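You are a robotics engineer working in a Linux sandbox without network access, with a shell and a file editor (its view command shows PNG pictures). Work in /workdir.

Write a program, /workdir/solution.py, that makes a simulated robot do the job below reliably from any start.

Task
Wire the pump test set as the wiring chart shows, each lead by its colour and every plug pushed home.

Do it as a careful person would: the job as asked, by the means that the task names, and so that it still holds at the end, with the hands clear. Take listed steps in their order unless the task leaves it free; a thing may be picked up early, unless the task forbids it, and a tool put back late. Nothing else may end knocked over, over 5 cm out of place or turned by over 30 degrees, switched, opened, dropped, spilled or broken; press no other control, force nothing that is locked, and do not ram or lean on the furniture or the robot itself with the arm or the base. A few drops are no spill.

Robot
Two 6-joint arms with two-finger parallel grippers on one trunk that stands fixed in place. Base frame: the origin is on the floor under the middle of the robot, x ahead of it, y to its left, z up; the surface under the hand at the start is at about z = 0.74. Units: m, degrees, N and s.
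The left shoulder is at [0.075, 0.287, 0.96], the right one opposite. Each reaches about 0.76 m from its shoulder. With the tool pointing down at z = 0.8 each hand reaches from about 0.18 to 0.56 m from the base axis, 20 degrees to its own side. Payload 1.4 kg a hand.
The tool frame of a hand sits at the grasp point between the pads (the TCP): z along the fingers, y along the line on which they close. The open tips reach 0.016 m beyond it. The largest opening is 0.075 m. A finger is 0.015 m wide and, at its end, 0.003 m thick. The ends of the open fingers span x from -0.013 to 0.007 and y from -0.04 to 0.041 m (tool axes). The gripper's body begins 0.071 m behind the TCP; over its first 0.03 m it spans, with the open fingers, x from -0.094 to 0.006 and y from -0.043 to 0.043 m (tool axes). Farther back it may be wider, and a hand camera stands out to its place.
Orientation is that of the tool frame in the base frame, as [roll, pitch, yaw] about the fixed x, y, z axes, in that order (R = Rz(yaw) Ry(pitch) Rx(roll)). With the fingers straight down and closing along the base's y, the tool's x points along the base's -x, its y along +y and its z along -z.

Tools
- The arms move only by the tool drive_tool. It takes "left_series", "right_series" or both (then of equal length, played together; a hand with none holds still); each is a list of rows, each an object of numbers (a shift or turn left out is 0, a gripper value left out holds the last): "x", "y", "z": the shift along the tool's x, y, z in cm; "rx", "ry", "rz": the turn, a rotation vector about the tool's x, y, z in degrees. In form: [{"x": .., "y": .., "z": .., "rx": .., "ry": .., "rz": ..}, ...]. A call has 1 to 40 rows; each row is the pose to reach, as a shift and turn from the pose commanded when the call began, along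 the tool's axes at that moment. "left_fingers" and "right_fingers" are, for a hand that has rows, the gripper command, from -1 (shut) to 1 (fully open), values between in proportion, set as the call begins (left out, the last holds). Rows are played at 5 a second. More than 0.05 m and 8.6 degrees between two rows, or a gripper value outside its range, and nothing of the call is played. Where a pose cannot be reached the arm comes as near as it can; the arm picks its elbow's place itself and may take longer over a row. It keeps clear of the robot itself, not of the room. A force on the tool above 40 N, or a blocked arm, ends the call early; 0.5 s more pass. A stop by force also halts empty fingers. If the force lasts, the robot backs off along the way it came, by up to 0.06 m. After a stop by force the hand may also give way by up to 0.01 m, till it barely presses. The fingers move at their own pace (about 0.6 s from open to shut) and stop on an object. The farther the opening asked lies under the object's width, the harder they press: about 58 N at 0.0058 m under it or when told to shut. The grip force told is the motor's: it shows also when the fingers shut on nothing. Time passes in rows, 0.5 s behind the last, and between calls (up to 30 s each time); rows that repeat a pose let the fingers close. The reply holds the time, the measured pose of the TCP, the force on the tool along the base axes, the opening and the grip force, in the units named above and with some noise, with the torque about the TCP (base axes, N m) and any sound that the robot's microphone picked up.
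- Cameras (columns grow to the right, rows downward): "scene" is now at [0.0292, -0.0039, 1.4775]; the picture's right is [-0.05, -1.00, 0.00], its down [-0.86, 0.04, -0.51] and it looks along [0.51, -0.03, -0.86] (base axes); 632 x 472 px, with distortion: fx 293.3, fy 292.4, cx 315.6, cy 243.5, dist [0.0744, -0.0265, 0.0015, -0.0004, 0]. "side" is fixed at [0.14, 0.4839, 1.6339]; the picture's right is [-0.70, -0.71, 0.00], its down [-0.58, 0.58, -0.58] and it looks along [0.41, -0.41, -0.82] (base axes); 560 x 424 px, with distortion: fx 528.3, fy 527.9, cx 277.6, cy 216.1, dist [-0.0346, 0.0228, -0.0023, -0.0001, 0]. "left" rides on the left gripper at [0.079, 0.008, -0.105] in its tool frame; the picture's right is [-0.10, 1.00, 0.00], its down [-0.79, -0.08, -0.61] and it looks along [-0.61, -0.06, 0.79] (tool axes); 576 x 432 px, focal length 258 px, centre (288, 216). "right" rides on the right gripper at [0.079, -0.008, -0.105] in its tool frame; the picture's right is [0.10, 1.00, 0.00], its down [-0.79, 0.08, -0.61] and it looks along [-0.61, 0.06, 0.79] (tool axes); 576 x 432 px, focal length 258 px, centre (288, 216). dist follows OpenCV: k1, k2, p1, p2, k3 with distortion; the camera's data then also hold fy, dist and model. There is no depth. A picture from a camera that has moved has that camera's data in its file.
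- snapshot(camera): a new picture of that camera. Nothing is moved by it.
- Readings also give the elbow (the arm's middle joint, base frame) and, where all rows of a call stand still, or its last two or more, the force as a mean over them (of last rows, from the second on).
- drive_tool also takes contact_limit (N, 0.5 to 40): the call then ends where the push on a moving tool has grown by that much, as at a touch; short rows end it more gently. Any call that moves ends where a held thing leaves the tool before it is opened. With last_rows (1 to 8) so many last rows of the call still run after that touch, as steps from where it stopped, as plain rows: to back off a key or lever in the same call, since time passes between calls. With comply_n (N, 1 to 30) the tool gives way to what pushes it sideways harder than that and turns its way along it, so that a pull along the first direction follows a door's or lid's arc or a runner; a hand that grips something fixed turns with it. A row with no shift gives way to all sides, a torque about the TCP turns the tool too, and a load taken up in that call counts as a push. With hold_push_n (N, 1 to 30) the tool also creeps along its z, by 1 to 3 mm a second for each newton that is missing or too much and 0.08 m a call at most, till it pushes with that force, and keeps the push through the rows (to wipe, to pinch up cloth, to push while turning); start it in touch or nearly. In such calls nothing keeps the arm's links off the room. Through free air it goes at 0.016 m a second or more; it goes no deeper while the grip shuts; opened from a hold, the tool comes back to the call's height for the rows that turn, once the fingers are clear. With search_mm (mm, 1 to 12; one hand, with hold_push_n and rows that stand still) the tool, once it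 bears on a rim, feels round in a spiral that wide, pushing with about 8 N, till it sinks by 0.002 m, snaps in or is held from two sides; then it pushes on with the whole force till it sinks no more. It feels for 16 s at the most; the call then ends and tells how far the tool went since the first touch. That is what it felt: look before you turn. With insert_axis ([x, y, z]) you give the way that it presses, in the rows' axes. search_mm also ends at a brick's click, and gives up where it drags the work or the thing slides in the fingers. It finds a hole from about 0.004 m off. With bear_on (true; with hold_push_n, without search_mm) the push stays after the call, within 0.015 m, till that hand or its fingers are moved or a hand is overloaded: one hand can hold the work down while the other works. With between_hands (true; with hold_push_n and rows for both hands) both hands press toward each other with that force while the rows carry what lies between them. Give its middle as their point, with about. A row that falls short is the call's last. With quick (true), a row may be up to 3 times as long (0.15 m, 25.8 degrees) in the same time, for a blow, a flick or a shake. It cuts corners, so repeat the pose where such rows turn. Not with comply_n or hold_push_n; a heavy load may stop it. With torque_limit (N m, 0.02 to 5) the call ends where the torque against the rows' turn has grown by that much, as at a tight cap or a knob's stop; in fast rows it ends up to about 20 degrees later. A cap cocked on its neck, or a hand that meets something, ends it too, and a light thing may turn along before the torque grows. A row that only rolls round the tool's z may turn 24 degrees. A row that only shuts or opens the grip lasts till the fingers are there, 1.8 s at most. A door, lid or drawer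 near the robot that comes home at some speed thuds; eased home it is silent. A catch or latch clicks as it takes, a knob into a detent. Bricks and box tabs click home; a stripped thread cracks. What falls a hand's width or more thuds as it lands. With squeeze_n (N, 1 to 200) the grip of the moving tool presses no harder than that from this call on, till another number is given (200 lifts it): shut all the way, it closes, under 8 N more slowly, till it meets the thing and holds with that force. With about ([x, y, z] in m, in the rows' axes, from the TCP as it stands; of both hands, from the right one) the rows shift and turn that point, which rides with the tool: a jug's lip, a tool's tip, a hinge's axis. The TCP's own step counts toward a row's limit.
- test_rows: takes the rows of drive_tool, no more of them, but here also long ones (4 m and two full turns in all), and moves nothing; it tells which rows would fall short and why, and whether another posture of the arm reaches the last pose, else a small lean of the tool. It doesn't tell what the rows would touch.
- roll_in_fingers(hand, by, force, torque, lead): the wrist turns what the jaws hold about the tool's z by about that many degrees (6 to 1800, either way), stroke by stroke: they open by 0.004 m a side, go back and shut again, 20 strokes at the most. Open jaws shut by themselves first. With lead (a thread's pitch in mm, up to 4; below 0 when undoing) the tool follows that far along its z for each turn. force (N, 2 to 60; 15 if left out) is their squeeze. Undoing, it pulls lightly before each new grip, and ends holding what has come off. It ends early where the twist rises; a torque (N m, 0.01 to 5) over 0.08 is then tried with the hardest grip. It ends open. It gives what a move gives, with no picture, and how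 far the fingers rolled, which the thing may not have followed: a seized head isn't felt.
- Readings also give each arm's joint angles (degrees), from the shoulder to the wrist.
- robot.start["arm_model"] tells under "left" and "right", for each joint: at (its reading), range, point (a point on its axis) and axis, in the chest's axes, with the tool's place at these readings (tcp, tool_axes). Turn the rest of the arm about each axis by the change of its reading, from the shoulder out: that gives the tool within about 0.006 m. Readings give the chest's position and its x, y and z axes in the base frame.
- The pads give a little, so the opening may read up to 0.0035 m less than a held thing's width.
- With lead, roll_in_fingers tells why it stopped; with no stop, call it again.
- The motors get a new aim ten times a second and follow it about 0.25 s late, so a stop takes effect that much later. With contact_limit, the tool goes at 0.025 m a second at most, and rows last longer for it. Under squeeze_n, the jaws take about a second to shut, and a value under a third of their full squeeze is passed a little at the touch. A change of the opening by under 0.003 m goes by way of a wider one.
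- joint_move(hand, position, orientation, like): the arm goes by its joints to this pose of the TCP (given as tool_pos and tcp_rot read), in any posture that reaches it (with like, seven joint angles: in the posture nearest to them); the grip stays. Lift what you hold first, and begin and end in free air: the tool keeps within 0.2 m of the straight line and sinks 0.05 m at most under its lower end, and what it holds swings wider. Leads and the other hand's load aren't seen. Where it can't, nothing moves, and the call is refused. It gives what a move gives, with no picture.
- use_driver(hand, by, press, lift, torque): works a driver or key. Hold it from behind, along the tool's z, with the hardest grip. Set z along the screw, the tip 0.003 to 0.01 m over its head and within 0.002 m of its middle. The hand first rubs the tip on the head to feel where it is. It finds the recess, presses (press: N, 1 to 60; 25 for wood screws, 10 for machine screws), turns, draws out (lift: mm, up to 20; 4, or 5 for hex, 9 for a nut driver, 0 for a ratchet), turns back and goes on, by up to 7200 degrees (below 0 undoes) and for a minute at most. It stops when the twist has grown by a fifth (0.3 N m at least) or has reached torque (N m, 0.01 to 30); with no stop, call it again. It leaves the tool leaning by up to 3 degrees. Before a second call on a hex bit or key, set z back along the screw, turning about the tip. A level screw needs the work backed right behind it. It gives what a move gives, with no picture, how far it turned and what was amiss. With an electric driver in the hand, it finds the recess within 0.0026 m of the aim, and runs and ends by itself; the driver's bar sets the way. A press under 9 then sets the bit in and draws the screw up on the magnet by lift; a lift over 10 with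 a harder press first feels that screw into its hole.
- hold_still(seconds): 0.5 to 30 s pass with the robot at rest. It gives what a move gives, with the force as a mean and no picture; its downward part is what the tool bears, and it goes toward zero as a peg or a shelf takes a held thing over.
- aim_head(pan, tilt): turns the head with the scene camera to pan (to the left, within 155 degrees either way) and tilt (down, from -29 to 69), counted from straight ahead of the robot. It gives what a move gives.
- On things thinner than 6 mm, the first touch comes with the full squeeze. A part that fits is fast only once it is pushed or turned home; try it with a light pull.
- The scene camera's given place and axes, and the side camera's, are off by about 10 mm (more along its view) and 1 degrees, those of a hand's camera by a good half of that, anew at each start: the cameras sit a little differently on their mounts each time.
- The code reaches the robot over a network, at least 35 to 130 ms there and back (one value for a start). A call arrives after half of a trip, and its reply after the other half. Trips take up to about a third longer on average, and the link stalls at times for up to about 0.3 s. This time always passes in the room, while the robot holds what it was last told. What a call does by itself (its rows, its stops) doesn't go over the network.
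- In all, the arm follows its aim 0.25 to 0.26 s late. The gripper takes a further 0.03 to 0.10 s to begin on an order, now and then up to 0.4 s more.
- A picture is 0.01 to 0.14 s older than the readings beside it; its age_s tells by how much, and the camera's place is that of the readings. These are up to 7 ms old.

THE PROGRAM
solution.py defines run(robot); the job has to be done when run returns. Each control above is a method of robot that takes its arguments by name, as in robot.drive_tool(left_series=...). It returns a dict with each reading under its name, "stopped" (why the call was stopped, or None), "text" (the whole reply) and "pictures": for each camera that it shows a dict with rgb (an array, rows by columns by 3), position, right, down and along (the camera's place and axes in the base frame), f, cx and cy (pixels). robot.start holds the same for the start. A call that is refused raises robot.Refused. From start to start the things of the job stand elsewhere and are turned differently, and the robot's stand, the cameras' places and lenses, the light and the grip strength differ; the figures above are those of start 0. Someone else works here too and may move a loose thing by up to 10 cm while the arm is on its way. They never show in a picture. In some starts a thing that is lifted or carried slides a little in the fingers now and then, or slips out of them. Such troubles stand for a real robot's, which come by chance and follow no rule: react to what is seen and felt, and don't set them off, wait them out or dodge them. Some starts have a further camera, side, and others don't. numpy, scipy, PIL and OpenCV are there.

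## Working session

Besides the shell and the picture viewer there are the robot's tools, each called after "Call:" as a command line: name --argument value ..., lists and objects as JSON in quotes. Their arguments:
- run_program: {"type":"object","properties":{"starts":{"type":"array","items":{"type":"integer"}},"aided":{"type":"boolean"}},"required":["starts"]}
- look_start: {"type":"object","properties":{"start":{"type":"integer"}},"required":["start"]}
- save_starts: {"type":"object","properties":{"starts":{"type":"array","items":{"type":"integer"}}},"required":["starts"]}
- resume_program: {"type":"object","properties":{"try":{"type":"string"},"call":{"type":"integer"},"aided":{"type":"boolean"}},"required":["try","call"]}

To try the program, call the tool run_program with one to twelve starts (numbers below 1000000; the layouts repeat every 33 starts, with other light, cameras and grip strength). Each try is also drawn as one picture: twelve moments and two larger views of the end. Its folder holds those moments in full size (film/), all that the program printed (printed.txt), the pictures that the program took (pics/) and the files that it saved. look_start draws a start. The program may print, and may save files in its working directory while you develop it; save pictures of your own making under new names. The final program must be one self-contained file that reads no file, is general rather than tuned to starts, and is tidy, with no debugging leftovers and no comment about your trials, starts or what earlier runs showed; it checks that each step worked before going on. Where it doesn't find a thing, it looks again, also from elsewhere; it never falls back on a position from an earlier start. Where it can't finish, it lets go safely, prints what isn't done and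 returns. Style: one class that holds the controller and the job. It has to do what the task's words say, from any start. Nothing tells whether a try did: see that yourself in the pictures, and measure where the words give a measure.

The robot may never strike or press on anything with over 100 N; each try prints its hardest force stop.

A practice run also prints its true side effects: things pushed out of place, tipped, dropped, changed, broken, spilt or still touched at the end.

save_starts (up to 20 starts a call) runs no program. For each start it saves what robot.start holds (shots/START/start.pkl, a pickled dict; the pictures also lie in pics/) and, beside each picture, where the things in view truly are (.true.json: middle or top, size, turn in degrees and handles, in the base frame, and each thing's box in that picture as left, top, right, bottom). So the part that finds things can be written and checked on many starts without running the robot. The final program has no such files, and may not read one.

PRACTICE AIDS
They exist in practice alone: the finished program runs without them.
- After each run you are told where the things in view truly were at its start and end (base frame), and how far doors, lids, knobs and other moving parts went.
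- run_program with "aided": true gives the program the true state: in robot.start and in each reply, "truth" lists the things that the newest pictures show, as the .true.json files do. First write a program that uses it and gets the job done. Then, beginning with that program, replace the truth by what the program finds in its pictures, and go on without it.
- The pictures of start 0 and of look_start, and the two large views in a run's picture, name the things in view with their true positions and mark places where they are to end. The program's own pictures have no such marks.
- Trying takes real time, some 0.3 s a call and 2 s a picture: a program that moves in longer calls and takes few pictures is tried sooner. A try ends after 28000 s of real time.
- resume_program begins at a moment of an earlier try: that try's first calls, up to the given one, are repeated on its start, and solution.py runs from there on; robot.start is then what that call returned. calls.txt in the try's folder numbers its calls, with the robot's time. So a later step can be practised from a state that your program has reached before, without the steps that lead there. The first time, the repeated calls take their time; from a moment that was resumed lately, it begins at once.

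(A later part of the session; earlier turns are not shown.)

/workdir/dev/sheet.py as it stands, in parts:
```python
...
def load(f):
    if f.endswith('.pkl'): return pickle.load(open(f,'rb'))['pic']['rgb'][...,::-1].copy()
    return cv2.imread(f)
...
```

Call:
run_program --starts '[1010,1011,1012,1013,1014,1015,1016,1017,1018,1019,1020,1021]' --aided false

```text
start 1010: the program ran to its end; ended at 966 s after 709 calls; force stops 0; side effects: none; picture: runs/045_start1010/film.png
truly, at the start (base frame, m): blue patch lead middle [0.3, -0.062, 0.743]; blue plug middle [0.297, 0.166, 0.746], turned 1.0 degrees; blue plug middle [0.303, -0.29, 0.746], turned 1.0 degrees; red patch lead middle [0.327, 0.074, 0.743]; red plug middle [0.313, 0.302, 0.746], turned 3.0 degrees; red plug middle [0.34, -0.153, 0.746], turned 3.0 degrees; yellow patch lead middle [0.378, -0.016, 0.743]; yellow plug middle [0.375, 0.212, 0.746], turned 1.0 degrees; yellow plug middle [0.381, -0.244, 0.746], turned 1.0 degrees; black patch lead middle [0.435, 0.048, 0.745]; black plug middle [0.424, 0.274, 0.746], turned 177.0 degrees; black plug middle [0.489, -0.173, 0.747], turned 17.0 degrees; brown patch lead middle [0.443, 0.001, 0.743]; brown plug middle [0.459, 0.229, 0.746], turned -4.0 degrees; brown plug middle [0.427, -0.226, 0.746], turned -4.0 degrees
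truly, at the end (base frame, m): blue patch lead middle [0.383, -0.135, 0.765]; blue plug middle [0.498, -0.04, 0.785], turned -88.0 degrees; blue plug middle [0.498, -0.218, 0.785], turned 91.0 degrees; red patch lead middle [0.385, 0.189, 0.764]; red plug middle [0.498, 0.291, 0.785], turned -87.0 degrees; red plug middle [0.498, 0.1, 0.785], turned 92.0 degrees; yellow patch lead middle [0.384, -0.176, 0.763]; yellow plug middle [0.498, -0.08, 0.785], turned -88.0 degrees; yellow plug middle [0.498, -0.26, 0.785], turned 92.0 degrees; black patch lead middle [0.385, 0.149, 0.764]; black plug middle [0.498, 0.249, 0.785], turned -91.0 degrees; black plug middle [0.498, 0.06, 0.785], turned 90.0 degrees; brown patch lead middle [0.41, -0.153, 0.769]; brown plug middle [0.498, 0.0, 0.785], turned -90.0 degrees; brown plug middle [0.498, -0.302, 0.785], turned 90.0 degrees; torn diaphragm middle [0.34, 0.59, 0.749], turned -20.0 degrees
All five leads are plugged in as the chart shows.

start 1011: the program ran to its end; ended at 937 s after 718 calls; force stops 0; side effects: none; picture: runs/045_start1011/film.png
truly, at the start (base frame, m): blue patch lead middle [0.316, -0.052, 0.744]; blue plug middle [0.312, 0.176, 0.747], turned -2.0 degrees; blue plug middle [0.321, -0.28, 0.746], turned 1.0 degrees; red patch lead middle [0.318, 0.072, 0.744]; red plug middle [0.317, 0.3, 0.746], turned 1.0 degrees; red plug middle [0.322, -0.155, 0.747], turned 0.0 degrees; yellow patch lead middle [0.392, -0.044, 0.743]; yellow plug middle [0.38, 0.184, 0.746], turned 3.0 degrees; yellow plug middle [0.405, -0.271, 0.746], turned 5.0 degrees; black patch lead middle [0.419, 0.034, 0.743]; black plug middle [0.424, 0.262, 0.746], turned -3.0 degrees; black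 plug middle [0.426, -0.194, 0.746], turned 3.0 degrees; brown patch lead middle [0.452, -0.092, 0.743]; brown plug middle [0.439, 0.136, 0.746], turned 3.0 degrees; brown plug middle [0.466, -0.319, 0.746], turned 3.0 degrees
truly, at the end (base frame, m): blue patch lead middle [0.384, -0.135, 0.764]; blue plug middle [0.498, -0.04, 0.785], turned -90.0 degrees; blue plug middle [0.498, -0.218, 0.785], turned 90.0 degrees; red patch lead middle [0.385, 0.19, 0.764]; red plug middle [0.498, 0.291, 0.785], turned -87.0 degrees; red plug middle [0.498, 0.1, 0.785], turned 92.0 degrees; yellow patch lead middle [0.383, -0.175, 0.765]; yellow plug middle [0.498, -0.08, 0.785], turned -90.0 degrees; yellow plug middle [0.498, -0.26, 0.785], turned 92.0 degrees; black patch lead middle [0.385, 0.149, 0.763]; black plug middle [0.498, 0.249, 0.785], turned -88.0 degrees; black plug middle [0.498, 0.06, 0.785], turned 91.0 degrees; brown patch lead middle [0.41, -0.153, 0.766]; brown plug middle [0.498, 0.0, 0.785], turned -90.0 degrees; brown plug middle [0.498, -0.302, 0.785], turned 89.0 degrees; torn diaphragm middle [0.34, 0.59, 0.749], turned -20.0 degrees
All five leads are plugged in as the chart shows.

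start 1012: the program ran to its end; ended at 788 s after 559 calls; force stops 0; side effects: none; picture: runs/045_start1012/film.png
truly, at the start (base frame, m): blue patch lead middle [0.253, 0.009, 0.743]; blue plug middle [0.258, 0.237, 0.746], turned -1.0 degrees; blue plug middle [0.249, -0.219, 0.746], turned -1.0 degrees; red patch lead middle [0.276, 0.107, 0.743]; red plug middle [0.272, 0.335, 0.746], turned 1.0 degrees; red plug middle [0.279, -0.121, 0.746], turned 1.0 degrees; yellow patch lead middle [0.341, -0.086, 0.743]; yellow plug middle [0.322, 0.141, 0.746], turned 5.0 degrees; yellow plug middle [0.361, -0.313, 0.746], turned 5.0 degrees; black patch lead middle [0.409, 0.116, 0.743]; black plug middle [0.386, 0.343, 0.746], turned 6.0 degrees; black plug middle [0.432, -0.111, 0.746], turned 6.0 degrees; brown patch lead middle [0.394, -0.029, 0.743]; brown plug middle [0.386, 0.199, 0.746], turned 2.0 degrees; brown plug middle [0.401, -0.257, 0.746], turned 2.0 degrees; wiring chart middle [0.68, -0.012, 0.873], turned -87.0 degrees
truly, at the end (base frame, m): blue patch lead middle [0.333, -0.134, 0.765]; blue plug middle [0.448, -0.04, 0.785], turned -91.0 degrees; blue plug middle [0.448, -0.218, 0.785], turned 93.0 degrees; red patch lead middle [0.335, 0.19, 0.765]; red plug middle [0.448, 0.291, 0.785], turned -91.0 degrees; red plug middle [0.448, 0.1, 0.785], turned 92.0 degrees; yellow patch lead middle [0.334, -0.176, 0.764]; yellow plug middle [0.448, -0.08, 0.785], turned -90.0 degrees; yellow plug middle [0.448, -0.26, 0.785], turned 92.0 degrees; black patch lead middle [0.335, 0.149, 0.764]; black plug middle [0.448, 0.249, 0.785], turned -91.0 degrees; black plug middle [0.448, 0.06, 0.785], turned 90.0 degrees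; brown patch lead middle [0.359, -0.153, 0.769]; brown plug middle [0.448, 0.0, 0.785], turned -89.0 degrees; brown plug middle [0.448, -0.302, 0.785], turned 92.0 degrees; torn diaphragm middle [0.29, 0.59, 0.749], turned -20.0 degrees
All five leads are plugged in as the chart shows.

start 1013: the program ran to its end; ended at 794 s after 578 calls; force stops 0; side effects: none; picture: runs/045_start1013/film.png
truly, at the start (base frame, m): blue patch lead middle [0.307, -0.188, 0.743]; blue plug middle [0.303, 0.04, 0.746], turned 1.0 degrees; blue plug middle [0.31, -0.416, 0.746], turned 1.0 degrees; red patch lead middle [0.317, 0.001, 0.743]; red plug middle [0.305, 0.228, 0.746], turned 3.0 degrees; red plug middle [0.329, -0.227, 0.746], turned 3.0 degrees; yellow patch lead middle [0.357, -0.105, 0.743]; yellow plug middle [0.361, 0.123, 0.746], turned -1.0 degrees; yellow plug middle [0.353, -0.333, 0.746], turned -1.0 degrees; black patch lead middle [0.423, 0.015, 0.743]; black plug middle [0.443, 0.242, 0.746], turned -5.0 degrees; black plug middle [0.402, -0.212, 0.746], turned -5.0 degrees; brown patch lead middle [0.459, -0.188, 0.743]; brown plug middle [0.463, 0.04, 0.746], turned -1.0 degrees; brown plug middle [0.454, -0.416, 0.746], turned -1.0 degrees
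truly, at the end (base frame, m): blue patch lead middle [0.383, -0.235, 0.765]; blue plug middle [0.498, -0.14, 0.785], turned -88.0 degrees; blue plug middle [0.498, -0.318, 0.785], turned 92.0 degrees; red patch lead middle [0.385, 0.09, 0.765]; red plug middle [0.498, 0.191, 0.785], turned -91.0 degrees; red plug middle [0.498, 0.0, 0.785], turned 92.0 degrees; yellow patch lead middle [0.384, -0.275, 0.764]; yellow plug middle [0.498, -0.18, 0.785], turned -88.0 degrees; yellow plug middle [0.498, -0.36, 0.785], turned 90.0 degrees; black patch lead middle [0.385, 0.049, 0.764]; black plug middle [0.498, 0.149, 0.785], turned -91.0 degrees; black plug middle [0.498, -0.04, 0.785], turned 91.0 degrees; brown patch lead middle [0.409, -0.253, 0.769]; brown plug middle [0.498, -0.1, 0.785], turned -90.0 degrees; brown plug middle [0.498, -0.402, 0.785], turned 92.0 degrees; torn diaphragm middle [0.34, 0.49, 0.749], turned -20.0 degrees
All five leads are plugged in as the chart shows.

start 1014: the program ran to its end; ended at 959 s after 679 calls; force stops 0; side effects: none; picture: runs/045_start1014/film.png
truly, at the start (base frame, m): blue patch lead middle [0.309, -0.127, 0.743]; blue plug middle [0.299, 0.101, 0.746], turned 2.0 degrees; blue plug middle [0.319, -0.355, 0.746], turned 2.0 degrees; red patch lead middle [0.326, -0.014, 0.743]; red plug middle [0.32, 0.214, 0.746], turned 1.0 degrees; red plug middle [0.332, -0.242, 0.746], turned 1.0 degrees; yellow patch lead middle [0.366, -0.154, 0.743]; yellow plug middle [0.369, 0.074, 0.746], turned -1.0 degrees; yellow plug middle [0.362, -0.382, 0.746], turned -1.0 degrees; black patch lead middle [0.425, -0.031, 0.743]; black plug middle [0.382, 0.193, 0.746], turned 11.0 degrees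; black plug middle [0.468, -0.255, 0.746], turned 11.0 degrees; brown patch lead middle [0.44, -0.135, 0.744]; brown plug middle [0.436, 0.092, 0.746], turned 1.0 degrees; brown plug middle [0.446, -0.362, 0.746], turned 1.0 degrees
truly, at the end (base frame, m): blue patch lead middle [0.383, -0.234, 0.766]; blue plug middle [0.498, -0.14, 0.785], turned -90.0 degrees; blue plug middle [0.498, -0.318, 0.785], turned 89.0 degrees; red patch lead middle [0.385, 0.091, 0.765]; red plug middle [0.498, 0.191, 0.785], turned -91.0 degrees; red plug middle [0.498, 0.0, 0.785], turned 92.0 degrees; yellow patch lead middle [0.384, -0.276, 0.764]; yellow plug middle [0.498, -0.18, 0.785], turned -90.0 degrees; yellow plug middle [0.498, -0.36, 0.785], turned 89.0 degrees; black patch lead middle [0.385, 0.049, 0.764]; black plug middle [0.498, 0.149, 0.785], turned -90.0 degrees; black plug middle [0.497, -0.04, 0.785], turned 91.0 degrees; brown patch lead middle [0.409, -0.253, 0.77]; brown plug middle [0.498, -0.1, 0.785], turned -88.0 degrees; brown plug middle [0.498, -0.402, 0.785], turned 92.0 degrees; torn diaphragm middle [0.34, 0.49, 0.749], turned -20.0 degrees
All five leads are plugged in as the chart shows.

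start 1015: the program ran to its end; ended at 955 s after 750 calls; force stops 2, the hardest at 40 N; side effects: none; picture: runs/045_start1015/film.png
truly, at the start (base frame, m): blue patch lead middle [0.238, -0.067, 0.743]; blue plug middle [0.239, 0.161, 0.746], turned 0.0 degrees; blue plug middle [0.236, -0.295, 0.746], turned 0.0 degrees; red patch lead middle [0.314, 0.128, 0.743]; red plug middle [0.341, 0.355, 0.746], turned -7.0 degrees; red plug middle [0.288, -0.098, 0.746], turned -7.0 degrees; yellow patch lead middle [0.411, -0.121, 0.744]; yellow plug middle [0.389, 0.102, 0.747], turned 11.0 degrees; yellow plug middle [0.404, -0.348, 0.746], turned -3.0 degrees; black patch lead middle [0.364, 0.05, 0.743]; black plug middle [0.372, 0.278, 0.746], turned -2.0 degrees; black plug middle [0.355, -0.177, 0.746], turned -2.0 degrees; brown patch lead middle [0.417, 0.051, 0.743]; brown plug middle [0.43, 0.278, 0.746], turned -2.0 degrees; brown plug middle [0.397, -0.177, 0.746], turned -6.0 degrees
truly, at the end (base frame, m): blue patch lead middle [0.354, -0.116, 0.82]; blue plug middle [0.448, -0.04, 0.785], turned -90.0 degrees; blue plug middle [0.448, -0.218, 0.785], turned 91.0 degrees; red patch lead middle [0.335, 0.19, 0.765]; red plug middle [0.448, 0.291, 0.785], turned -90.0 degrees; red plug middle [0.448, 0.1, 0.785], turned 92.0 degrees; yellow patch lead middle [0.334, -0.175, 0.765]; yellow plug middle [0.448, -0.08, 0.785], turned -89.0 degrees; yellow plug middle [0.448, -0.26, 0.785], turned 92.0 degrees; black patch lead middle [0.335, 0.149, 0.764]; black plug middle [0.448, 0.249, 0.785], turned -90.0 degrees; black plug middle [0.448, 0.06, 0.785], turned 90.0 degrees; brown patch lead middle [0.355, -0.147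, 0.771]; brown plug middle [0.448, 0.0, 0.785], turned -89.0 degrees; brown plug middle [0.448, -0.302, 0.785], turned 89.0 degrees; torn diaphragm middle [0.29, 0.59, 0.749], turned -20.0 degrees
Setback: the right hand met something (stopped in row 5 (right hand): the force on the tool passed its limit at 40 N (the readings are from after the stop); the commanded pose is now the measured one).
Setback: the right hand met something (stopped in row 5 (right hand): the force on the tool passed its limit at 40 N (the readings are from after the stop); the commanded pose is now the measured one).
Setback: the right hand met something (stopped in row 18 (right hand): the arm was blocked (forearm on something outside); the commanded pose is now the measured one).
All five leads are plugged in as the chart shows.

start 1016: the program ran to its end; ended at 931 s after 726 calls; force stops 0; side effects: none; picture: runs/045_start1016/film.png
truly, at the start (base frame, m): blue patch lead middle [0.305, -0.017, 0.743]; blue plug middle [0.303, 0.211, 0.746], turned 0.0 degrees; blue plug middle [0.307, -0.245, 0.746], turned 0.0 degrees; red patch lead middle [0.327, -0.096, 0.743]; red plug middle [0.322, 0.132, 0.746], turned 1.0 degrees; red plug middle [0.332, -0.324, 0.746], turned 1.0 degrees; yellow patch lead middle [0.417, -0.059, 0.743]; yellow plug middle [0.462, 0.164, 0.746], turned -11.0 degrees; yellow plug middle [0.372, -0.283, 0.746], turned -11.0 degrees; black patch lead middle [0.418, -0.147, 0.744]; black plug middle [0.417, 0.08, 0.747], turned 3.0 degrees; black plug middle [0.408, -0.373, 0.746], turned -1.0 degrees; brown patch lead middle [0.459, -0.154, 0.743]; brown plug middle [0.458, 0.074, 0.746], turned 0.0 degrees; brown plug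 middle [0.46, -0.382, 0.746], turned 0.0 degrees; torn diaphragm middle [0.34, 0.49, 0.749], turned -20.0 degrees
truly, at the end (base frame, m): blue patch lead middle [0.383, -0.235, 0.765]; blue plug middle [0.498, -0.14, 0.785], turned -88.0 degrees; blue plug middle [0.498, -0.318, 0.785], turned 89.0 degrees; red patch lead middle [0.385, 0.089, 0.764]; red plug middle [0.498, 0.191, 0.785], turned -87.0 degrees; red plug middle [0.498, 0.0, 0.785], turned 92.0 degrees; yellow patch lead middle [0.384, -0.276, 0.764]; yellow plug middle [0.498, -0.18, 0.785], turned -88.0 degrees; yellow plug middle [0.498, -0.36, 0.785], turned 92.0 degrees; black patch lead middle [0.385, 0.049, 0.764]; black plug middle [0.498, 0.149, 0.785], turned -91.0 degrees; black plug middle [0.498, -0.04, 0.785], turned 91.0 degrees; brown patch lead middle [0.409, -0.253, 0.769]; brown plug middle [0.498, -0.1, 0.785], turned -89.0 degrees; brown plug middle [0.498, -0.402, 0.785], turned 91.0 degrees; torn diaphragm middle [0.34, 0.49, 0.749], turned -20.0 degrees
All five leads are plugged in as the chart shows.

start 1017: the program ran to its end; ended at 1070 s after 809 calls; force stops 0; side effects: none; picture: runs/045_start1017/film.png
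truly, at the start (base frame, m): blue patch lead middle [0.321, -0.142, 0.743]; blue plug middle [0.318, 0.086, 0.746], turned 1.0 degrees; blue plug middle [0.324, -0.37, 0.746], turned 1.0 degrees; red patch lead middle [0.338, 0.1, 0.745]; red plug middle [0.35, 0.328, 0.746], turned -4.0 degrees; red plug middle [0.334, -0.127, 0.746], turned -176.0 degrees; yellow patch lead middle [0.346, 0.017, 0.743]; yellow plug middle [0.305, 0.241, 0.746], turned 9.0 degrees; yellow plug middle [0.371, -0.209, 0.746], turned 6.0 degrees; black patch lead middle [0.463, 0.129, 0.743]; black plug middle [0.456, 0.357, 0.746], turned 2.0 degrees; black plug middle [0.47, -0.099, 0.746], turned 2.0 degrees; brown patch lead middle [0.412, -0.017, 0.743]; brown plug middle [0.37, 0.207, 0.746], turned 10.0 degrees; brown plug middle [0.453, -0.241, 0.746], turned 10.0 degrees
truly, at the end (base frame, m): blue patch lead middle [0.394, -0.126, 0.766]; blue plug middle [0.498, -0.04, 0.785], turned 90.0 degrees; blue plug middle [0.498, -0.218, 0.785], turned 92.0 degrees; red patch lead middle [0.384, 0.191, 0.766]; red plug middle [0.498, 0.291, 0.785], turned -90.0 degrees; red plug middle [0.498, 0.1, 0.785], turned -91.0 degrees; yellow patch lead middle [0.386, -0.155, 0.764]; yellow plug middle [0.498, -0.08, 0.785], turned -90.0 degrees; yellow plug middle [0.498, -0.26, 0.785], turned 90.0 degrees; black patch lead middle [0.385, 0.149, 0.764]; black plug middle [0.498, 0.249, 0.785], turned -90.0 degrees; black plug middle [0.498, 0.06, 0.785], turned 90.0 degrees; brown patch lead middle [0.409, -0.148, 0.765]; brown plug middle [0.498, 0.0, 0.785], turned -89.0 degrees; brown plug middle [0.498, -0.302, 0.785], turned -91.0 degrees; torn diaphragm middle [0.34,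 0.59, 0.749], turned -20.0 degrees
All five leads are plugged in as the chart shows.

start 1018: the program ran to its end; ended at 836 s after 629 calls; force stops 0; side effects: none; picture: runs/045_start1018/film.png
truly, at the start (base frame, m): blue patch lead middle [0.315, -0.229, 0.743]; blue plug middle [0.323, -0.001, 0.746], turned -2.0 degrees; blue plug middle [0.308, -0.457, 0.746], turned -2.0 degrees; red patch lead middle [0.341, -0.075, 0.743]; red plug middle [0.346, 0.153, 0.746], turned -1.0 degrees; red plug middle [0.336, -0.302, 0.746], turned -1.0 degrees; yellow patch lead middle [0.397, -0.159, 0.743]; yellow plug middle [0.382, 0.068, 0.746], turned 4.0 degrees; yellow plug middle [0.412, -0.387, 0.746], turned 4.0 degrees; black patch lead middle [0.455, -0.021, 0.743]; black plug middle [0.451, 0.207, 0.746], turned -1.0 degrees; black plug middle [0.455, -0.249, 0.746], turned -1.0 degrees; brown patch lead middle [0.476, -0.137, 0.743]; brown plug middle [0.502, 0.089, 0.746], turned -14.0 degrees; brown plug middle [0.478, -0.364, 0.746], turned 2.0 degrees
truly, at the end (base frame, m): blue patch lead middle [0.383, -0.234, 0.766]; blue plug middle [0.498, -0.14, 0.785], turned -90.0 degrees; blue plug middle [0.498, -0.318, 0.785], turned 89.0 degrees; red patch lead middle [0.385, 0.09, 0.765]; red plug middle [0.498, 0.191, 0.785], turned -89.0 degrees; red plug middle [0.498, 0.0, 0.785], turned 92.0 degrees; yellow patch lead middle [0.384, -0.276, 0.764]; yellow plug middle [0.498, -0.18, 0.785], turned -89.0 degrees; yellow plug middle [0.497, -0.36, 0.785], turned 90.0 degrees; black patch lead middle [0.385, 0.049, 0.763]; black plug middle [0.498, 0.149, 0.785], turned -88.0 degrees; black plug middle [0.497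, -0.04, 0.785], turned 91.0 degrees; brown patch lead middle [0.409, -0.253, 0.77]; brown plug middle [0.498, -0.1, 0.785], turned -89.0 degrees; brown plug middle [0.498, -0.402, 0.785], turned 92.0 degrees; torn diaphragm middle [0.34, 0.49, 0.749], turned -20.0 degrees
All five leads are plugged in as the chart shows.

start 1019: the program ran to its end; ended at 922 s after 698 calls; force stops 0; side effects: none; picture: runs/045_start1019/film.png
truly, at the start (base frame, m): blue patch lead middle [0.256, 0.023, 0.743]; blue plug middle [0.255, 0.251, 0.746], turned 0.0 degrees; blue plug middle [0.256, -0.205, 0.746], turned 0.0 degrees; red patch lead middle [0.295, 0.0, 0.743]; red plug middle [0.295, 0.228, 0.746], turned 0.0 degrees; red plug middle [0.295, -0.228, 0.746], turned 0.0 degrees; yellow patch lead middle [0.347, -0.095, 0.743]; yellow plug middle [0.331, 0.133, 0.746], turned 4.0 degrees; yellow plug middle [0.363, -0.322, 0.746], turned 4.0 degrees; black patch lead middle [0.383, 0.014, 0.743]; black plug middle [0.404, 0.241, 0.746], turned -5.0 degrees; black plug middle [0.362, -0.213, 0.746], turned -5.0 degrees; brown patch lead middle [0.418, -0.095, 0.743]; brown plug middle [0.416, 0.133, 0.746], turned 1.0 degrees; brown plug middle [0.42, -0.323, 0.746], turned 1.0 degrees
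truly, at the end (base frame, m): blue patch lead middle [0.333, -0.184, 0.766]; blue plug middle [0.448, -0.09, 0.785], turned -90.0 degrees; blue plug middle [0.448, -0.268, 0.785], turned 90.0 degrees; red patch lead middle [0.335, 0.14, 0.765]; red plug middle [0.448, 0.241, 0.785], turned -88.0 degrees; red plug middle [0.448, 0.05, 0.785], turned 93.0 degrees; yellow patch lead middle [0.334, -0.226, 0.764]; yellow plug middle [0.448, -0.13, 0.785], turned -90.0 degrees; yellow plug middle [0.448, -0.31, 0.785], turned 90.0 degrees; black patch lead middle [0.335, 0.098, 0.764]; black plug middle [0.447, 0.199, 0.785], turned -90.0 degrees; black plug middle [0.448, 0.01, 0.785], turned 90.0 degrees; brown patch lead middle [0.359, -0.203, 0.77]; brown plug middle [0.448, -0.05, 0.785], turned -89.0 degrees; brown plug middle [0.448, -0.352, 0.785], turned 91.0 degrees; torn diaphragm middle [0.29, 0.54, 0.749], turned -20.0 degrees
All five leads are plugged in as the chart shows.

start 1020: the program ran to its end; ended at 922 s after 703 calls; force stops 3, the hardest at 40 N; side effects: none; picture: runs/045_start1020/film.png
truly, at the start (base frame, m): blue patch lead middle [0.326, -0.125, 0.743]; blue plug middle [0.312, 0.101, 0.746], turned 5.0 degrees; blue plug middle [0.332, -0.353, 0.746], turned 2.0 degrees; red patch lead middle [0.346, 0.042, 0.744]; red plug middle [0.333, 0.267, 0.746], turned 6.0 degrees; red plug middle [0.33, -0.184, 0.747], turned -6.0 degrees; yellow patch lead middle [0.388, -0.095, 0.743]; yellow plug middle [0.375, 0.132, 0.746], turned 3.0 degrees; yellow plug middle [0.401, -0.323, 0.746], turned 3.0 degrees; black patch lead middle [0.406, -0.008, 0.743]; black plug middle [0.408, 0.22, 0.746],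 turned 0.0 degrees; black plug middle [0.405, -0.236, 0.746], turned 0.0 degrees; brown patch lead middle [0.463, 0.029, 0.743]; brown plug middle [0.464, 0.257, 0.746], turned 0.0 degrees; brown plug middle [0.461, -0.199, 0.746], turned 0.0 degrees
truly, at the end (base frame, m): blue patch lead middle [0.383, -0.135, 0.765]; blue plug middle [0.498, -0.04, 0.785], turned -89.0 degrees; blue plug middle [0.498, -0.218, 0.785], turned 92.0 degrees; red patch lead middle [0.385, 0.189, 0.765]; red plug middle [0.498, 0.291, 0.785], turned -87.0 degrees; red plug middle [0.498, 0.1, 0.785], turned 90.0 degrees; yellow patch lead middle [0.384, -0.173, 0.764]; yellow plug middle [0.498, -0.08, 0.785], turned 89.0 degrees; yellow plug middle [0.498, -0.26, 0.785], turned 90.0 degrees; black patch lead middle [0.385, 0.149, 0.764]; black plug middle [0.498, 0.249, 0.785], turned -90.0 degrees; black plug middle [0.498, 0.06, 0.785], turned 90.0 degrees; brown patch lead middle [0.409, -0.152, 0.77]; brown plug middle [0.498, 0.0, 0.785], turned -90.0 degrees; brown plug middle [0.498, -0.302, 0.785], turned 91.0 degrees; torn diaphragm middle [0.34, 0.59, 0.749], turned -20.0 degrees
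All five leads are plugged in as the chart shows.

start 1021: the program ran to its end; ended at 1283 s after 896 calls; force stops 0; side effects: none; picture: runs/045_start1021/film.png
truly, at the start (base frame, m): blue patch lead middle [0.362, -0.245, 0.744]; blue plug middle [0.298, -0.028, 0.747], turned 19.0 degrees; blue plug middle [0.417, -0.465, 0.746], turned 15.0 degrees; red patch lead middle [0.37, 0.021, 0.743]; red plug middle [0.397, 0.247, 0.746], turned -7.0 degrees; red plug middle [0.353, -0.206, 0.747], turned 0.0 degrees; yellow patch lead middle [0.331, -0.104, 0.743]; yellow plug middle [0.313, 0.123, 0.746], turned 5.0 degrees; yellow plug middle [0.35, -0.331, 0.746], turned 6.0 degrees; black patch lead middle [0.464, -0.035, 0.743]; black plug middle [0.458, 0.193, 0.746], turned -3.0 degrees; black plug middle [0.473, -0.263, 0.746], turned 2.0 degrees; brown patch lead middle [0.435, -0.109, 0.743]; brown plug middle [0.484, 0.113, 0.747], turned -21.0 degrees; brown plug middle [0.399, -0.334, 0.746], turned -9.0 degrees
truly, at the end (base frame, m): blue patch lead middle [0.385, -0.238, 0.765]; blue plug middle [0.498, -0.14, 0.785], turned -88.0 degrees; blue plug middle [0.498, -0.318, 0.785], turned 90.0 degrees; red patch lead middle [0.385, 0.09, 0.765]; red plug middle [0.498, 0.191, 0.785], turned -91.0 degrees; red plug middle [0.498, 0.0, 0.785], turned 91.0 degrees; yellow patch lead middle [0.385, -0.268, 0.763]; yellow plug middle [0.498, -0.18, 0.785], turned -89.0 degrees; yellow plug middle [0.498, -0.36, 0.785], turned 91.0 degrees; black patch lead middle [0.385, 0.048, 0.763]; black plug middle [0.498, 0.149, 0.785], turned -88.0 degrees; black plug middle [0.498, -0.04, 0.785], turned 91.0 degrees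; brown patch lead middle [0.409, -0.253, 0.769]; brown plug middle [0.498, -0.1, 0.785], turned -88.0 degrees; brown plug middle [0.498, -0.402, 0.785], turned 91.0 degrees; torn diaphragm middle [0.34, 0.49, 0.749], turned -20.0 degrees
Setback: the blue plug did not go into its socket.
All five leads are plugged in as the chart shows.
```

```bash
cd /workdir; ls runs/045_start1015 runs/045_start1015/film; ls runs/045_start1015/pics | wc -l; grep -n -i "stop\|block" runs/045_start1015/calls.txt | cut -c1-300; head -5 runs/045_start1015/calls.txt | cut -c1-300
```

```text
runs/045_start1015:
calls.txt
film
film.png
pics
printed.txt
solution.py

runs/045_start1015/film:
00_0s.png
01_43s.png
02_81s.png
03_121s.png
04_171s.png
05_239s.png
06_300s.png
07_419s.png
08_579s.png
09_714s.png
10_838s.png
11_955s.png
338
1 3.2 s drive_tool
2 5.5 s drive_tool
3 5.6 s snapshot
4 9.1 s drive_tool
5 9.1 s snapshot
```

View /workdir/runs/045_start1015/film.png

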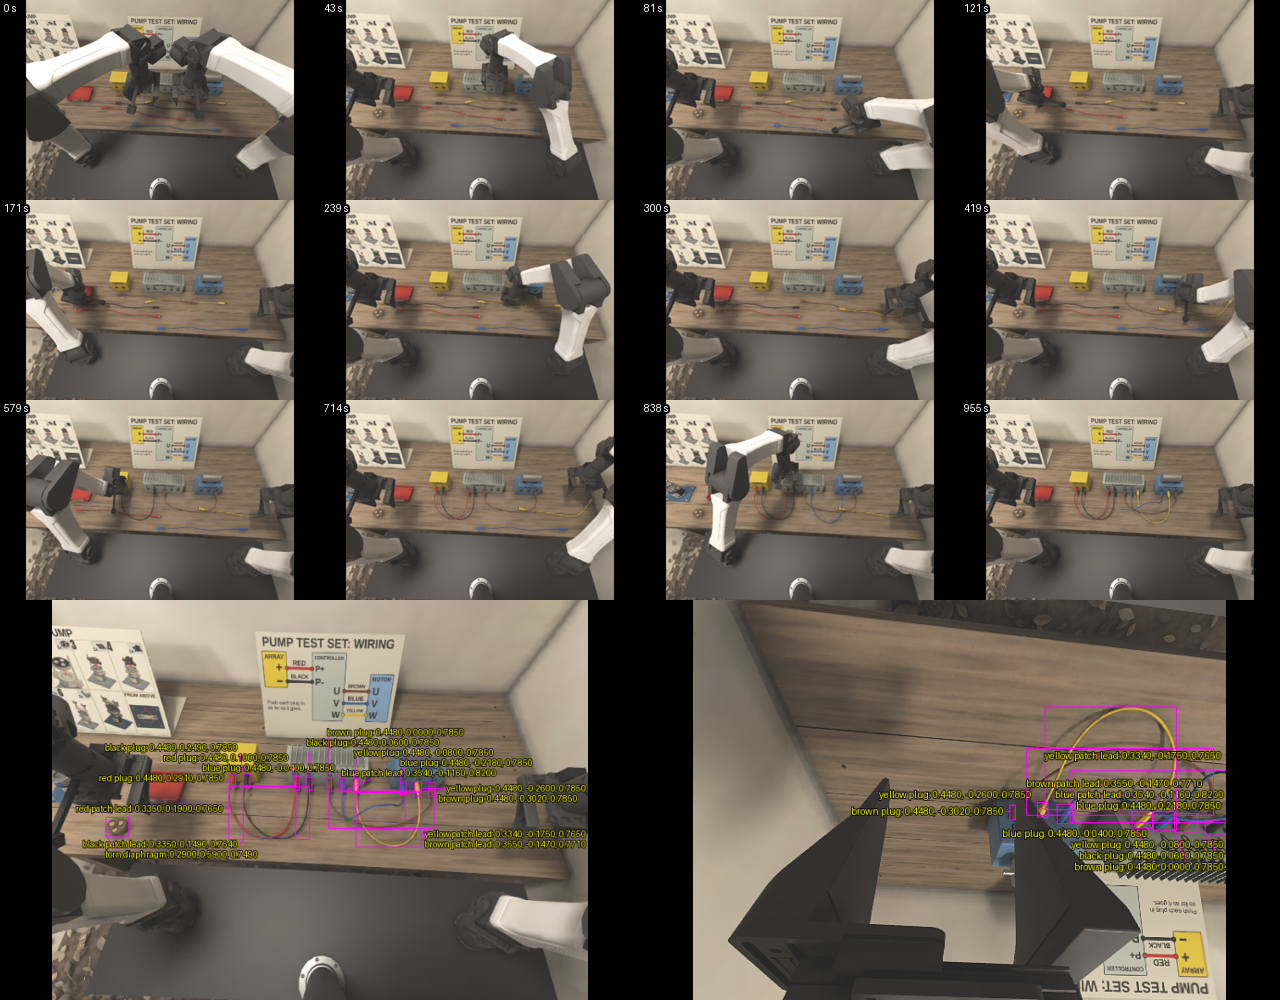

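```bash
cd /workdir; python3 - <<'E'
import json,glob
import numpy as np
calls=[l.split() for l in open('runs/045_start1015/calls.txt')]
snaps=[c for c in calls if c[3]=='snapshot']
fs=sorted(glob.glob('runs/045_start1015/pics/*.json'))
print(len(snaps),len(fs), fs[:5])
print(json.load(open(fs[10])))
for f in fs:
    j=json.load(open(f))
    if 'right' in f and j['position'][1]<-0.42: print(f[-16:],np.round(j['position'],3),np.round(j['along'],2),np.round(j['right'],2))
E
```

```text
165 169 ['runs/045_start1015/pics/000_left.json', 'runs/045_start1015/pics/000_right.json', 'runs/045_start1015/pics/000_scene.json', 'runs/045_start1015/pics/000_side.json', 'runs/045_start1015/pics/004_left.json']
{'position': [0.2033, 0.4879, 1.0074], 'right': [0.0914, 0.9959, 0.0003], 'down': [0.7916, -0.0728, 0.6067], 'along': [0.6042, -0.0552, -0.795], 'f': 258.3, 'cx': 288.0, 'cy': 216.0, 'age_s': 0.085}
s/031_right.json [ 0.198 -0.425  1.009] [ 0.59  0.07 -0.8 ] [-0.08  1.    0.03]
s/043_right.json [ 0.311 -0.457  1.007] [ 0.59  0.08 -0.8 ] [-0.09  1.    0.03]
s/076_right.json [ 0.202 -0.442  1.007] [ 0.59  0.07 -0.81] [-0.08  1.    0.03]
s/184_right.json [ 0.323 -0.442  1.008] [ 0.59  0.07 -0.8 ] [-0.08  1.    0.02]
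s/233_right.json [ 0.314 -0.44   1.009] [ 0.59  0.07 -0.8 ] [-0.1   0.99  0.02]
s/252_right.json [ 0.2   -0.421  1.008] [ 0.59  0.06 -0.8 ] [-0.07  1.    0.02]
s/262_right.json [ 0.313 -0.456  1.008] [ 0.59  0.07 -0.8 ] [-0.09  1.    0.02]
s/392_right.json [ 0.311 -0.531  0.86 ] [ 0.82 -0.48 -0.32] [ 0.5   0.87 -0.03]
s/397_right.json [ 0.323 -0.472  1.005] [ 0.6  -0.02 -0.8 ] [-0.01  1.   -0.03]
s/406_right.json [ 0.202 -0.424  1.009] [ 0.59  0.07 -0.8 ] [-0.08  1.    0.02]
s/416_right.json [ 0.315 -0.456  1.009] [ 0.59  0.08 -0.8 ] [-0.09  1.    0.03]
s/590_right.json [ 0.342 -0.495  0.86 ] [ 0.58 -0.74 -0.34] [ 0.77  0.63 -0.05]
s/595_right.json [ 0.318 -0.47   1.007] [ 0.59  0.01 -0.81] [-0.02  1.   -0.  ]
s/603_right.json [ 0.202 -0.423  1.008] [ 0.59  0.07 -0.8 ] [-0.08  1.    0.02]
s/615_right.json [ 0.314 -0.457  1.01 ] [ 0.59  0.07 -0.8 ] [-0.09  1.    0.02]
s/700_right.json [ 0.323 -0.472  1.005] [ 0.6 -0.  -0.8] [-0.03  1.   -0.02]
s/708_right.json [ 0.202 -0.42   1.008] [ 0.59  0.07 -0.8 ] [-0.08  1.    0.02]
s/719_right.json [ 0.314 -0.458  1.011] [ 0.59  0.07 -0.8 ] [-0.09  1.    0.02]
s/766_right.json [ 0.323 -0.443  1.004] [ 0.61  0.08 -0.79] [-0.09  1.    0.04]
```

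View /workdir/runs/045_start1015/film/09_714s.png

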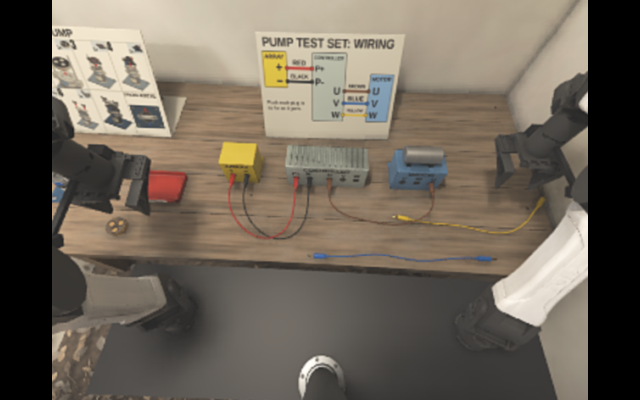

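```bash
cd /workdir; sed -n 205,300p src/p5_job.py
```

```text
        sockets = sorted(self.open_sockets(colour), key=lambda socket: socket.box.name != "CONTROLLER")
        if not plugs:
            return
        if len(sockets) == 1:
            yield Record(rank=-30, plug=plugs[0], socket=sockets[0], name=(colour, "last"))
            return
        ends = [0, 1] if len(plugs) == 2 else [int(side * plugs[0].pose[1, 0] > 0)]
        x, draws = plugs[0].pose[0, 3], self.draws.count(colour)
        rank = -20 if draws > 1 and self.draws[-1] == colour else 100 * (face - x)
        first = side * (plugs[-1].pose[1, 3] - divide) > LEAD + 0.08
        for end, plug in zip(ends, plugs):
            yield Record(rank=rank + 25 * (end != first), plug=plug, socket=sockets[end], name=(colour, end))
        lacking = min(end * (LEAD - 0.02) - side * (plug.pose[1, 3] - divide)
                      for end, plug in zip(ends, plugs))
        if ends[-1] and lacking > 0.025 and draws < 4:
            place = (x + plugs[-1].pose[0, 3]) / 2, divide + side * (LEAD - 0.005), 0
            yield Record(rank=-9 - 30 * (face - x), plug=plugs[-1], socket=None, name=(colour, "draw"),
                         wish=frame(place, side * 90))

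    def next_job(self, jobs):
        """The most pressing of these jobs that can be done, with its grasp, or None."""
        best, jobs = None, [job for job in jobs if self.trouble[job.name] < HOPELESS]
        for job in jobs:
            job.rank += self.trouble[job.name]
        for job in sorted(jobs, key=lambda job: job.rank):
            if best and best.rank <= job.rank:
                break
            job.grasp = self.choose_grasp(job)
            job.rank += job.grasp.cost / 5 if job.grasp else np.inf
            if job.rank < (best.rank if best else np.inf):
                best = job
        return best

    # ------------------------------------------------------------------ handling

    def land(self, hand, level):
        """Lower the fingertips to the bench, expected at that level; tells if they rest on it."""
        def above():
            return self.fingertip_level(self.pose(hand), self.gap(hand)) - level

        for drop in [np.clip(above() - 0.002, 0.0035, 0.05)] + [0.0035] * 10:
            pose = self.pose(hand)
            rows = self.path([pose, raised(pose, -drop)], 0.14)
            self.play(hand, [inv(pose) @ row for row in rows], contact_limit=15)
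            if self.reply[hand + "_force"][2] > 4.5 or self.reply["stopped"]:
                return True
            if above() < -0.016:
                self.settle(hand, raised(self.pose(hand), -above()), 0.001)
                return False
        raise Setback(f"the {hand} hand did not get down to the bench")

    def learn_bench(self, hand, plug):
        """Improve the calibration by fingertips that rest on the bench beside a plug."""
        def height(state):
            pose = self.correction(hand, self.angles(hand), state) @ self.read_pose(hand)
            return np.array([self.fingertip_level(pose, self.gap(hand)) - TABLE])

        seen = inv(self.pose(hand)) @ plug.pose
        self.learn(hand, 0.002 ** 2, height)
        plug.pose = frame((self.pose(hand) @ seen)[:3, 3], heading(self.pose(hand) @ seen))

    def straddle(self, plug, grasp):
        """Set the open fingers down on both sides of a plug, again if they are too far off."""
        def offset():
            centre = frame(GRIP_POINT)
            return (inv(plug.pose @ centre) @ self.pose(hand) @ inv(grasp.pose) @ centre)[:3, 3]

        hand, shift = grasp.hand, np.array([-0.004, 0])
        for slack in (0, 0.001, 0.002, 0.003):
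            self.settle(hand, raised(plug.pose @ frame((*shift, 0)) @ grasp.pose, 0.014), 0.0015)
            landed = self.land(hand, plug.pose[2, 3] - PLUG_RADIUS)
            shift = 0.7 * (shift - offset()[:2])
            self.follow_plug(hand, plug, 0.009, landed)
            error = np.abs(offset())
            self.debug5 = offset(), shift
            if landed and error[2] < 0.001:
                self.learn_bench(hand, plug)
            allowed = (0.0035 + slack, 0.0035, 0.0055) if grasp.direct else (
                0.0065 + slack, 0.0035 + slack, 0.0055 + 3 * slack)
            if np.all(error < allowed):
                return
            self.move(hand, raised(self.pose(hand), 0.018))
            if error[2] > 3 * PLUG_RADIUS:
                break
        raise Setback(f"the fingers did not come down beside the {plug.colour} plug")

    def approach(self, plug, grasp):
        """Come over a plug and see it from there. Tells if it lies as the grasp was planned for."""
        def has_room():
            return self.clearances([plug.pose @ grasp.pose], self.hand_points(PICK_GAP))[0] > 0

        hand, planned = grasp.hand, frame((*plug.pose[:2, 3], TABLE + PLUG_RADIUS), heading(plug.pose))
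        self.set_gap(hand, PICK_GAP)
        self.travel(hand, raised(planned @ grasp.pose, 0.065) @ frame((0.01, 0, -0.008)))
        for height, least in ((0.04, LIKELY), (0.022, FAINT + 0.2)):
            plug.pose = planned
```

```bash
cd /workdir; sed -n 300,312p src/p5_job.py; python3 - <<'E'
import json,glob,cv2
import numpy as np
fs=sorted(glob.glob('runs/045_start1015/pics/*.json'))
calls=[l.split() for l in open('runs/045_start1015/calls.txt')]
snaps=[c for c in calls if c[3]=='snapshot']
for f,s in zip(fs[4:],snaps):
    j=json.load(open(f)); n=int(f.split('/')[-1][:3])
    if 375<n<440 or 570<n<630 or 685<n<730: print(s[:2],f[-14:],np.round(j['position'],3),np.round(j['along'],2),np.round(j['right'],2))
ims=[cv2.resize(cv2.rotate(cv2.imread(f'runs/045_start1015/pics/{n}_right.png'),cv2.ROTATE_180),None,fx=.75,fy=.75) for n in (392,397,590,595,700,719)]
cv2.imwrite('v/a.png',np.vstack([np.hstack(ims[:3]),np.hstack(ims[3:])]))
E
```

```text
            plug.pose = planned
            if self.follow_plug(hand, plug, 0.04) > least:
                break
            self.move(hand, raised(planned @ grasp.pose, height))
        else:
            self.forget(plug.colour)
            self.ghosts.append(Record(colour=plug.colour, pose=planned))
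            return False
        change = inv(planned) @ plug.pose
        if np.any(np.abs([*change[:2, 3], heading(change)]) > (0.04, 0.025, 12)) or not has_room():
            return False
        self.settle(hand, raised(plug.pose @ grasp.pose, 0.022), 0.005)
        self.follow_plug(hand, plug, 0.014)
['340', '434.5'] 380_right.json [ 0.284 -0.309  0.83 ] [ 0.96  0.05 -0.27] [-0.08  0.99 -0.07]
['351', '453.6'] 392_right.json [ 0.311 -0.531  0.86 ] [ 0.82 -0.48 -0.32] [ 0.5   0.87 -0.03]
['356', '461.0'] 397_right.json [ 0.323 -0.472  1.005] [ 0.6  -0.02 -0.8 ] [-0.01  1.   -0.03]
['358', '464.0'] 399_right.json [ 0.315 -0.215  1.009] [ 0.58  0.05 -0.81] [-0.09  1.   -0.  ]
['360', '466.1'] 402_right.json [ 0.328 -0.051  1.009] [ 0.59  0.04 -0.81] [-0.09  1.   -0.01]
['362', '468.4'] 404_right.json [ 0.206 -0.049  1.007] [ 0.58  0.03 -0.81] [-0.09  1.   -0.02]
['364', '471.7'] 406_right.json [ 0.202 -0.424  1.009] [ 0.59  0.07 -0.8 ] [-0.08  1.    0.02]
['367', '476.3'] /409_left.json [0.324 0.108 1.004] [ 0.6  -0.05 -0.8 ] [0.1  1.   0.02]
['369', '478.0'] /411_left.json [0.204 0.108 1.006] [ 0.6  -0.04 -0.8 ] [0.1  1.   0.02]
['371', '481.5'] /413_left.json [0.204 0.485 1.003] [ 0.59 -0.06 -0.8 ] [ 0.1   1.   -0.01]
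['374', '484.9'] 416_right.json [ 0.315 -0.456  1.009] [ 0.59  0.08 -0.8 ] [-0.09  1.    0.03]
['376', '487.7'] 418_right.json [ 0.324 -0.249  1.009] [ 0.58  0.05 -0.81] [-0.09  1.    0.  ]
['378', '489.6'] 420_right.json [ 0.206 -0.246  1.008] [ 0.57  0.05 -0.82] [-0.08  1.    0.  ]
['381', '494.3'] /424_left.json [0.314 0.514 1.004] [ 0.6  -0.06 -0.8 ] [ 0.1   1.   -0.01]
['383', '496.4'] /426_left.json [0.329 0.308 1.007] [ 0.58 -0.06 -0.81] [ 0.1  1.  -0. ]
['385', '498.1'] /428_left.json [0.205 0.307 1.008] [ 0.59 -0.05 -0.8 ] [0.09 1.   0.01]
['388', '503.5'] /431_left.json [0.365 0.2   0.857] [-0.04 -0.96 -0.29] [ 1.   -0.06  0.04]
['390', '505.6'] /433_left.json [0.362 0.175 0.814] [-0.06 -0.96 -0.28] [ 1.   -0.08  0.04]
['525', '657.7'] /573_left.json [0.257 0.299 0.908] [ 0.96 -0.05 -0.26] [0.07 1.   0.06]
['530', '661.9'] /578_left.json [0.284 0.296 0.831] [ 0.96 -0.05 -0.28] [0.07 1.   0.07]
['541', '683.0'] 590_right.json [ 0.342 -0.495  0.86 ] [ 0.58 -0.74 -0.34] [ 0.77  0.63 -0.05]
['546', '689.6'] 595_right.json [ 0.318 -0.47   1.007] [ 0.59  0.01 -0.81] [-0.02  1.   -0.  ]
['548', '692.6'] 597_right.json [ 0.316 -0.214  1.006] [ 0.58  0.05 -0.81] [-0.09  1.   -0.01]
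['550', '694.8'] 599_right.json [ 0.326 -0.052  1.012] [ 0.58  0.05 -0.81] [-0.09  1.   -0.  ]
['552', '696.6'] 601_right.json [ 0.21  -0.048  1.006] [ 0.58  0.03 -0.81] [-0.08  1.   -0.02]
['554', '699.9'] 603_right.json [ 0.202 -0.423  1.008] [ 0.59  0.07 -0.8 ] [-0.08  1.    0.02]
['558', '705.7'] /607_left.json [0.324 0.11  1.007] [ 0.6  -0.05 -0.8 ] [0.1  0.99 0.02]
['560', '707.4'] /609_left.json [0.204 0.108 1.003] [ 0.6  -0.04 -0.8 ] [0.09 1.   0.02]
['562', '710.9'] /611_left.json [0.206 0.485 1.006] [ 0.59 -0.06 -0.8 ] [ 0.09  1.   -0.01]
['565', '714.5'] 615_right.json [ 0.314 -0.457  1.01 ] [ 0.59  0.07 -0.8 ] [-0.09  1.    0.02]
['567', '717.3'] 617_right.json [ 0.322 -0.249  1.009] [ 0.58  0.06 -0.81] [-0.09  1.    0.01]
['569', '719.1'] 619_right.json [ 0.205 -0.248  1.01 ] [ 0.58  0.05 -0.81] [-0.08  1.    0.  ]
['572', '723.7'] /622_left.json [0.314 0.515 1.005] [ 0.6  -0.07 -0.8 ] [ 0.1   1.   -0.01]
['574', '725.8'] /624_left.json [0.325 0.306 1.005] [ 0.58 -0.06 -0.81] [0.1  0.99 0.  ]
['576', '727.3'] /626_left.json [0.208 0.306 1.007] [ 0.59 -0.05 -0.8 ] [0.09 1.   0.01]
['637', '798.3'] 689_right.json [ 0.279 -0.226  0.831] [ 0.96  0.06 -0.29] [-0.08  0.99 -0.07]
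['648', '822.5'] 700_right.json [ 0.323 -0.472  1.005] [ 0.6 -0.  -0.8] [-0.03  1.   -0.02]
['650', '825.5'] 702_right.json [ 0.319 -0.216  1.01 ] [ 0.59  0.05 -0.81] [-0.08  1.    0.  ]
['652', '827.7'] 704_right.json [ 0.325 -0.05   1.008] [ 0.58  0.04 -0.81] [-0.08  1.   -0.01]
['654', '829.5'] 706_right.json [ 0.209 -0.048  1.008] [ 0.58  0.03 -0.81] [-0.09  1.   -0.02]
['656', '832.8'] 708_right.json [ 0.202 -0.42   1.008] [ 0.59  0.07 -0.8 ] [-0.08  1.    0.02]
['659', '837.6'] /712_left.json [0.324 0.108 1.006] [ 0.6  -0.05 -0.8 ] [0.1  1.   0.02]
['661', '839.3'] /714_left.json [0.203 0.107 1.005] [ 0.6  -0.04 -0.8 ] [0.1  1.   0.02]
['663', '842.6'] /716_left.json [0.207 0.486 1.004] [ 0.6  -0.06 -0.8 ] [ 0.1  1.  -0. ]
['666', '846.1'] 719_right.json [ 0.314 -0.458  1.011] [ 0.59  0.07 -0.8 ] [-0.09  1.    0.02]
['668', '848.9'] 721_right.json [ 0.325 -0.248  1.008] [ 0.58  0.06 -0.81] [-0.08  1.    0.01]
['670', '851.1'] 723_right.json [ 0.206 -0.245  1.01 ] [ 0.57  0.05 -0.82] [-0.09  1.   -0.  ]
['673', '855.5'] /726_left.json [0.315 0.516 1.008] [ 0.6  -0.07 -0.8 ] [ 0.1   1.   -0.01]
['675', '857.7'] /728_left.json [0.324 0.305 1.003] [ 0.59 -0.05 -0.81] [0.1  0.99 0.01]
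```

View /workdir/v/a.png

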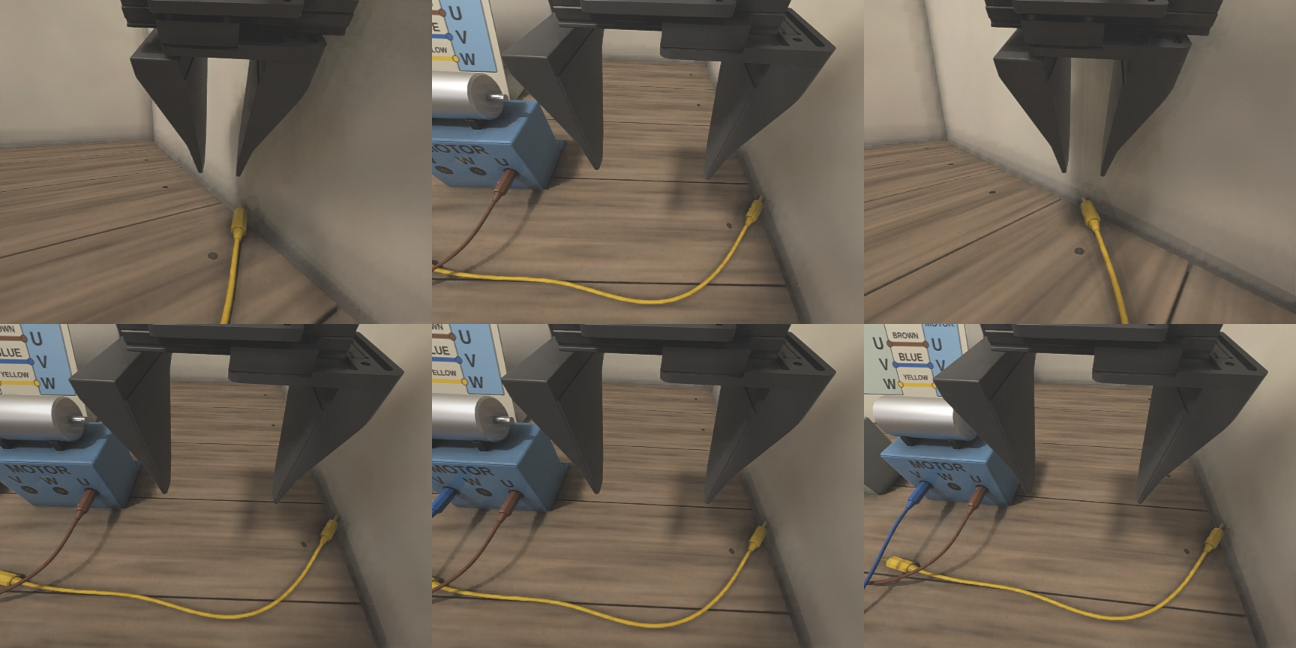

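```bash
cd /workdir; cat > dev/w1.py <<'E'
import json,glob,cv2,re
import numpy as np
seen={}
for d in sorted(glob.glob('../runs/04[0-5]_start*')+glob.glob('../runs/03[3-9]_start*'),reverse=True):
    s=int(d.split('start')[-1]); L=s%33
    if L in seen: continue
    best=None
    for f in sorted(glob.glob(d+'/pics/0[0-6]*_right.json')):
        j=json.load(open(f))
        if j['position'][1]<-0.4 and j['position'][0]<0.25: best=f,j;break
    if best: seen[L]=(s,)+best
tiles=[]
for L in sorted(seen):
    s,f,j=seen[L]; im=cv2.imread(f[:-5]+'.png')
    X,Y=np.meshgrid(np.arange(0.42,0.28,-0.001),np.arange(-0.5,-0.85,-0.001),indexing='ij')
    P=np.stack([X,Y,X*0+0.74],-1)-j['position']
    z=P@j['along'];u=j['cx']+j['f']*(P@j['right'])/z;v=j['cy']+j['f']*(P@j['down'])/z
    t=cv2.remap(im,u.astype('f4'),v.astype('f4'),cv2.INTER_LINEAR)
    for k in range(0,350,50): cv2.line(t,(k,120),(k,140),(0,255,255),1)
    cv2.putText(t,f'L{L} s{s} camy{j["position"][1]:.2f}',(2,14),0,.5,(0,255,255))
    tiles.append(t[:140,:350])
while len(tiles)%4: tiles.append(tiles[0]*0)
cv2.imwrite('../v/a.png',np.vstack([np.hstack(tiles[i:i+4]) for i in range(0,len(tiles),4)]))
print(len(seen))
E
cd dev; python3 w1.py
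```

```text
26
```

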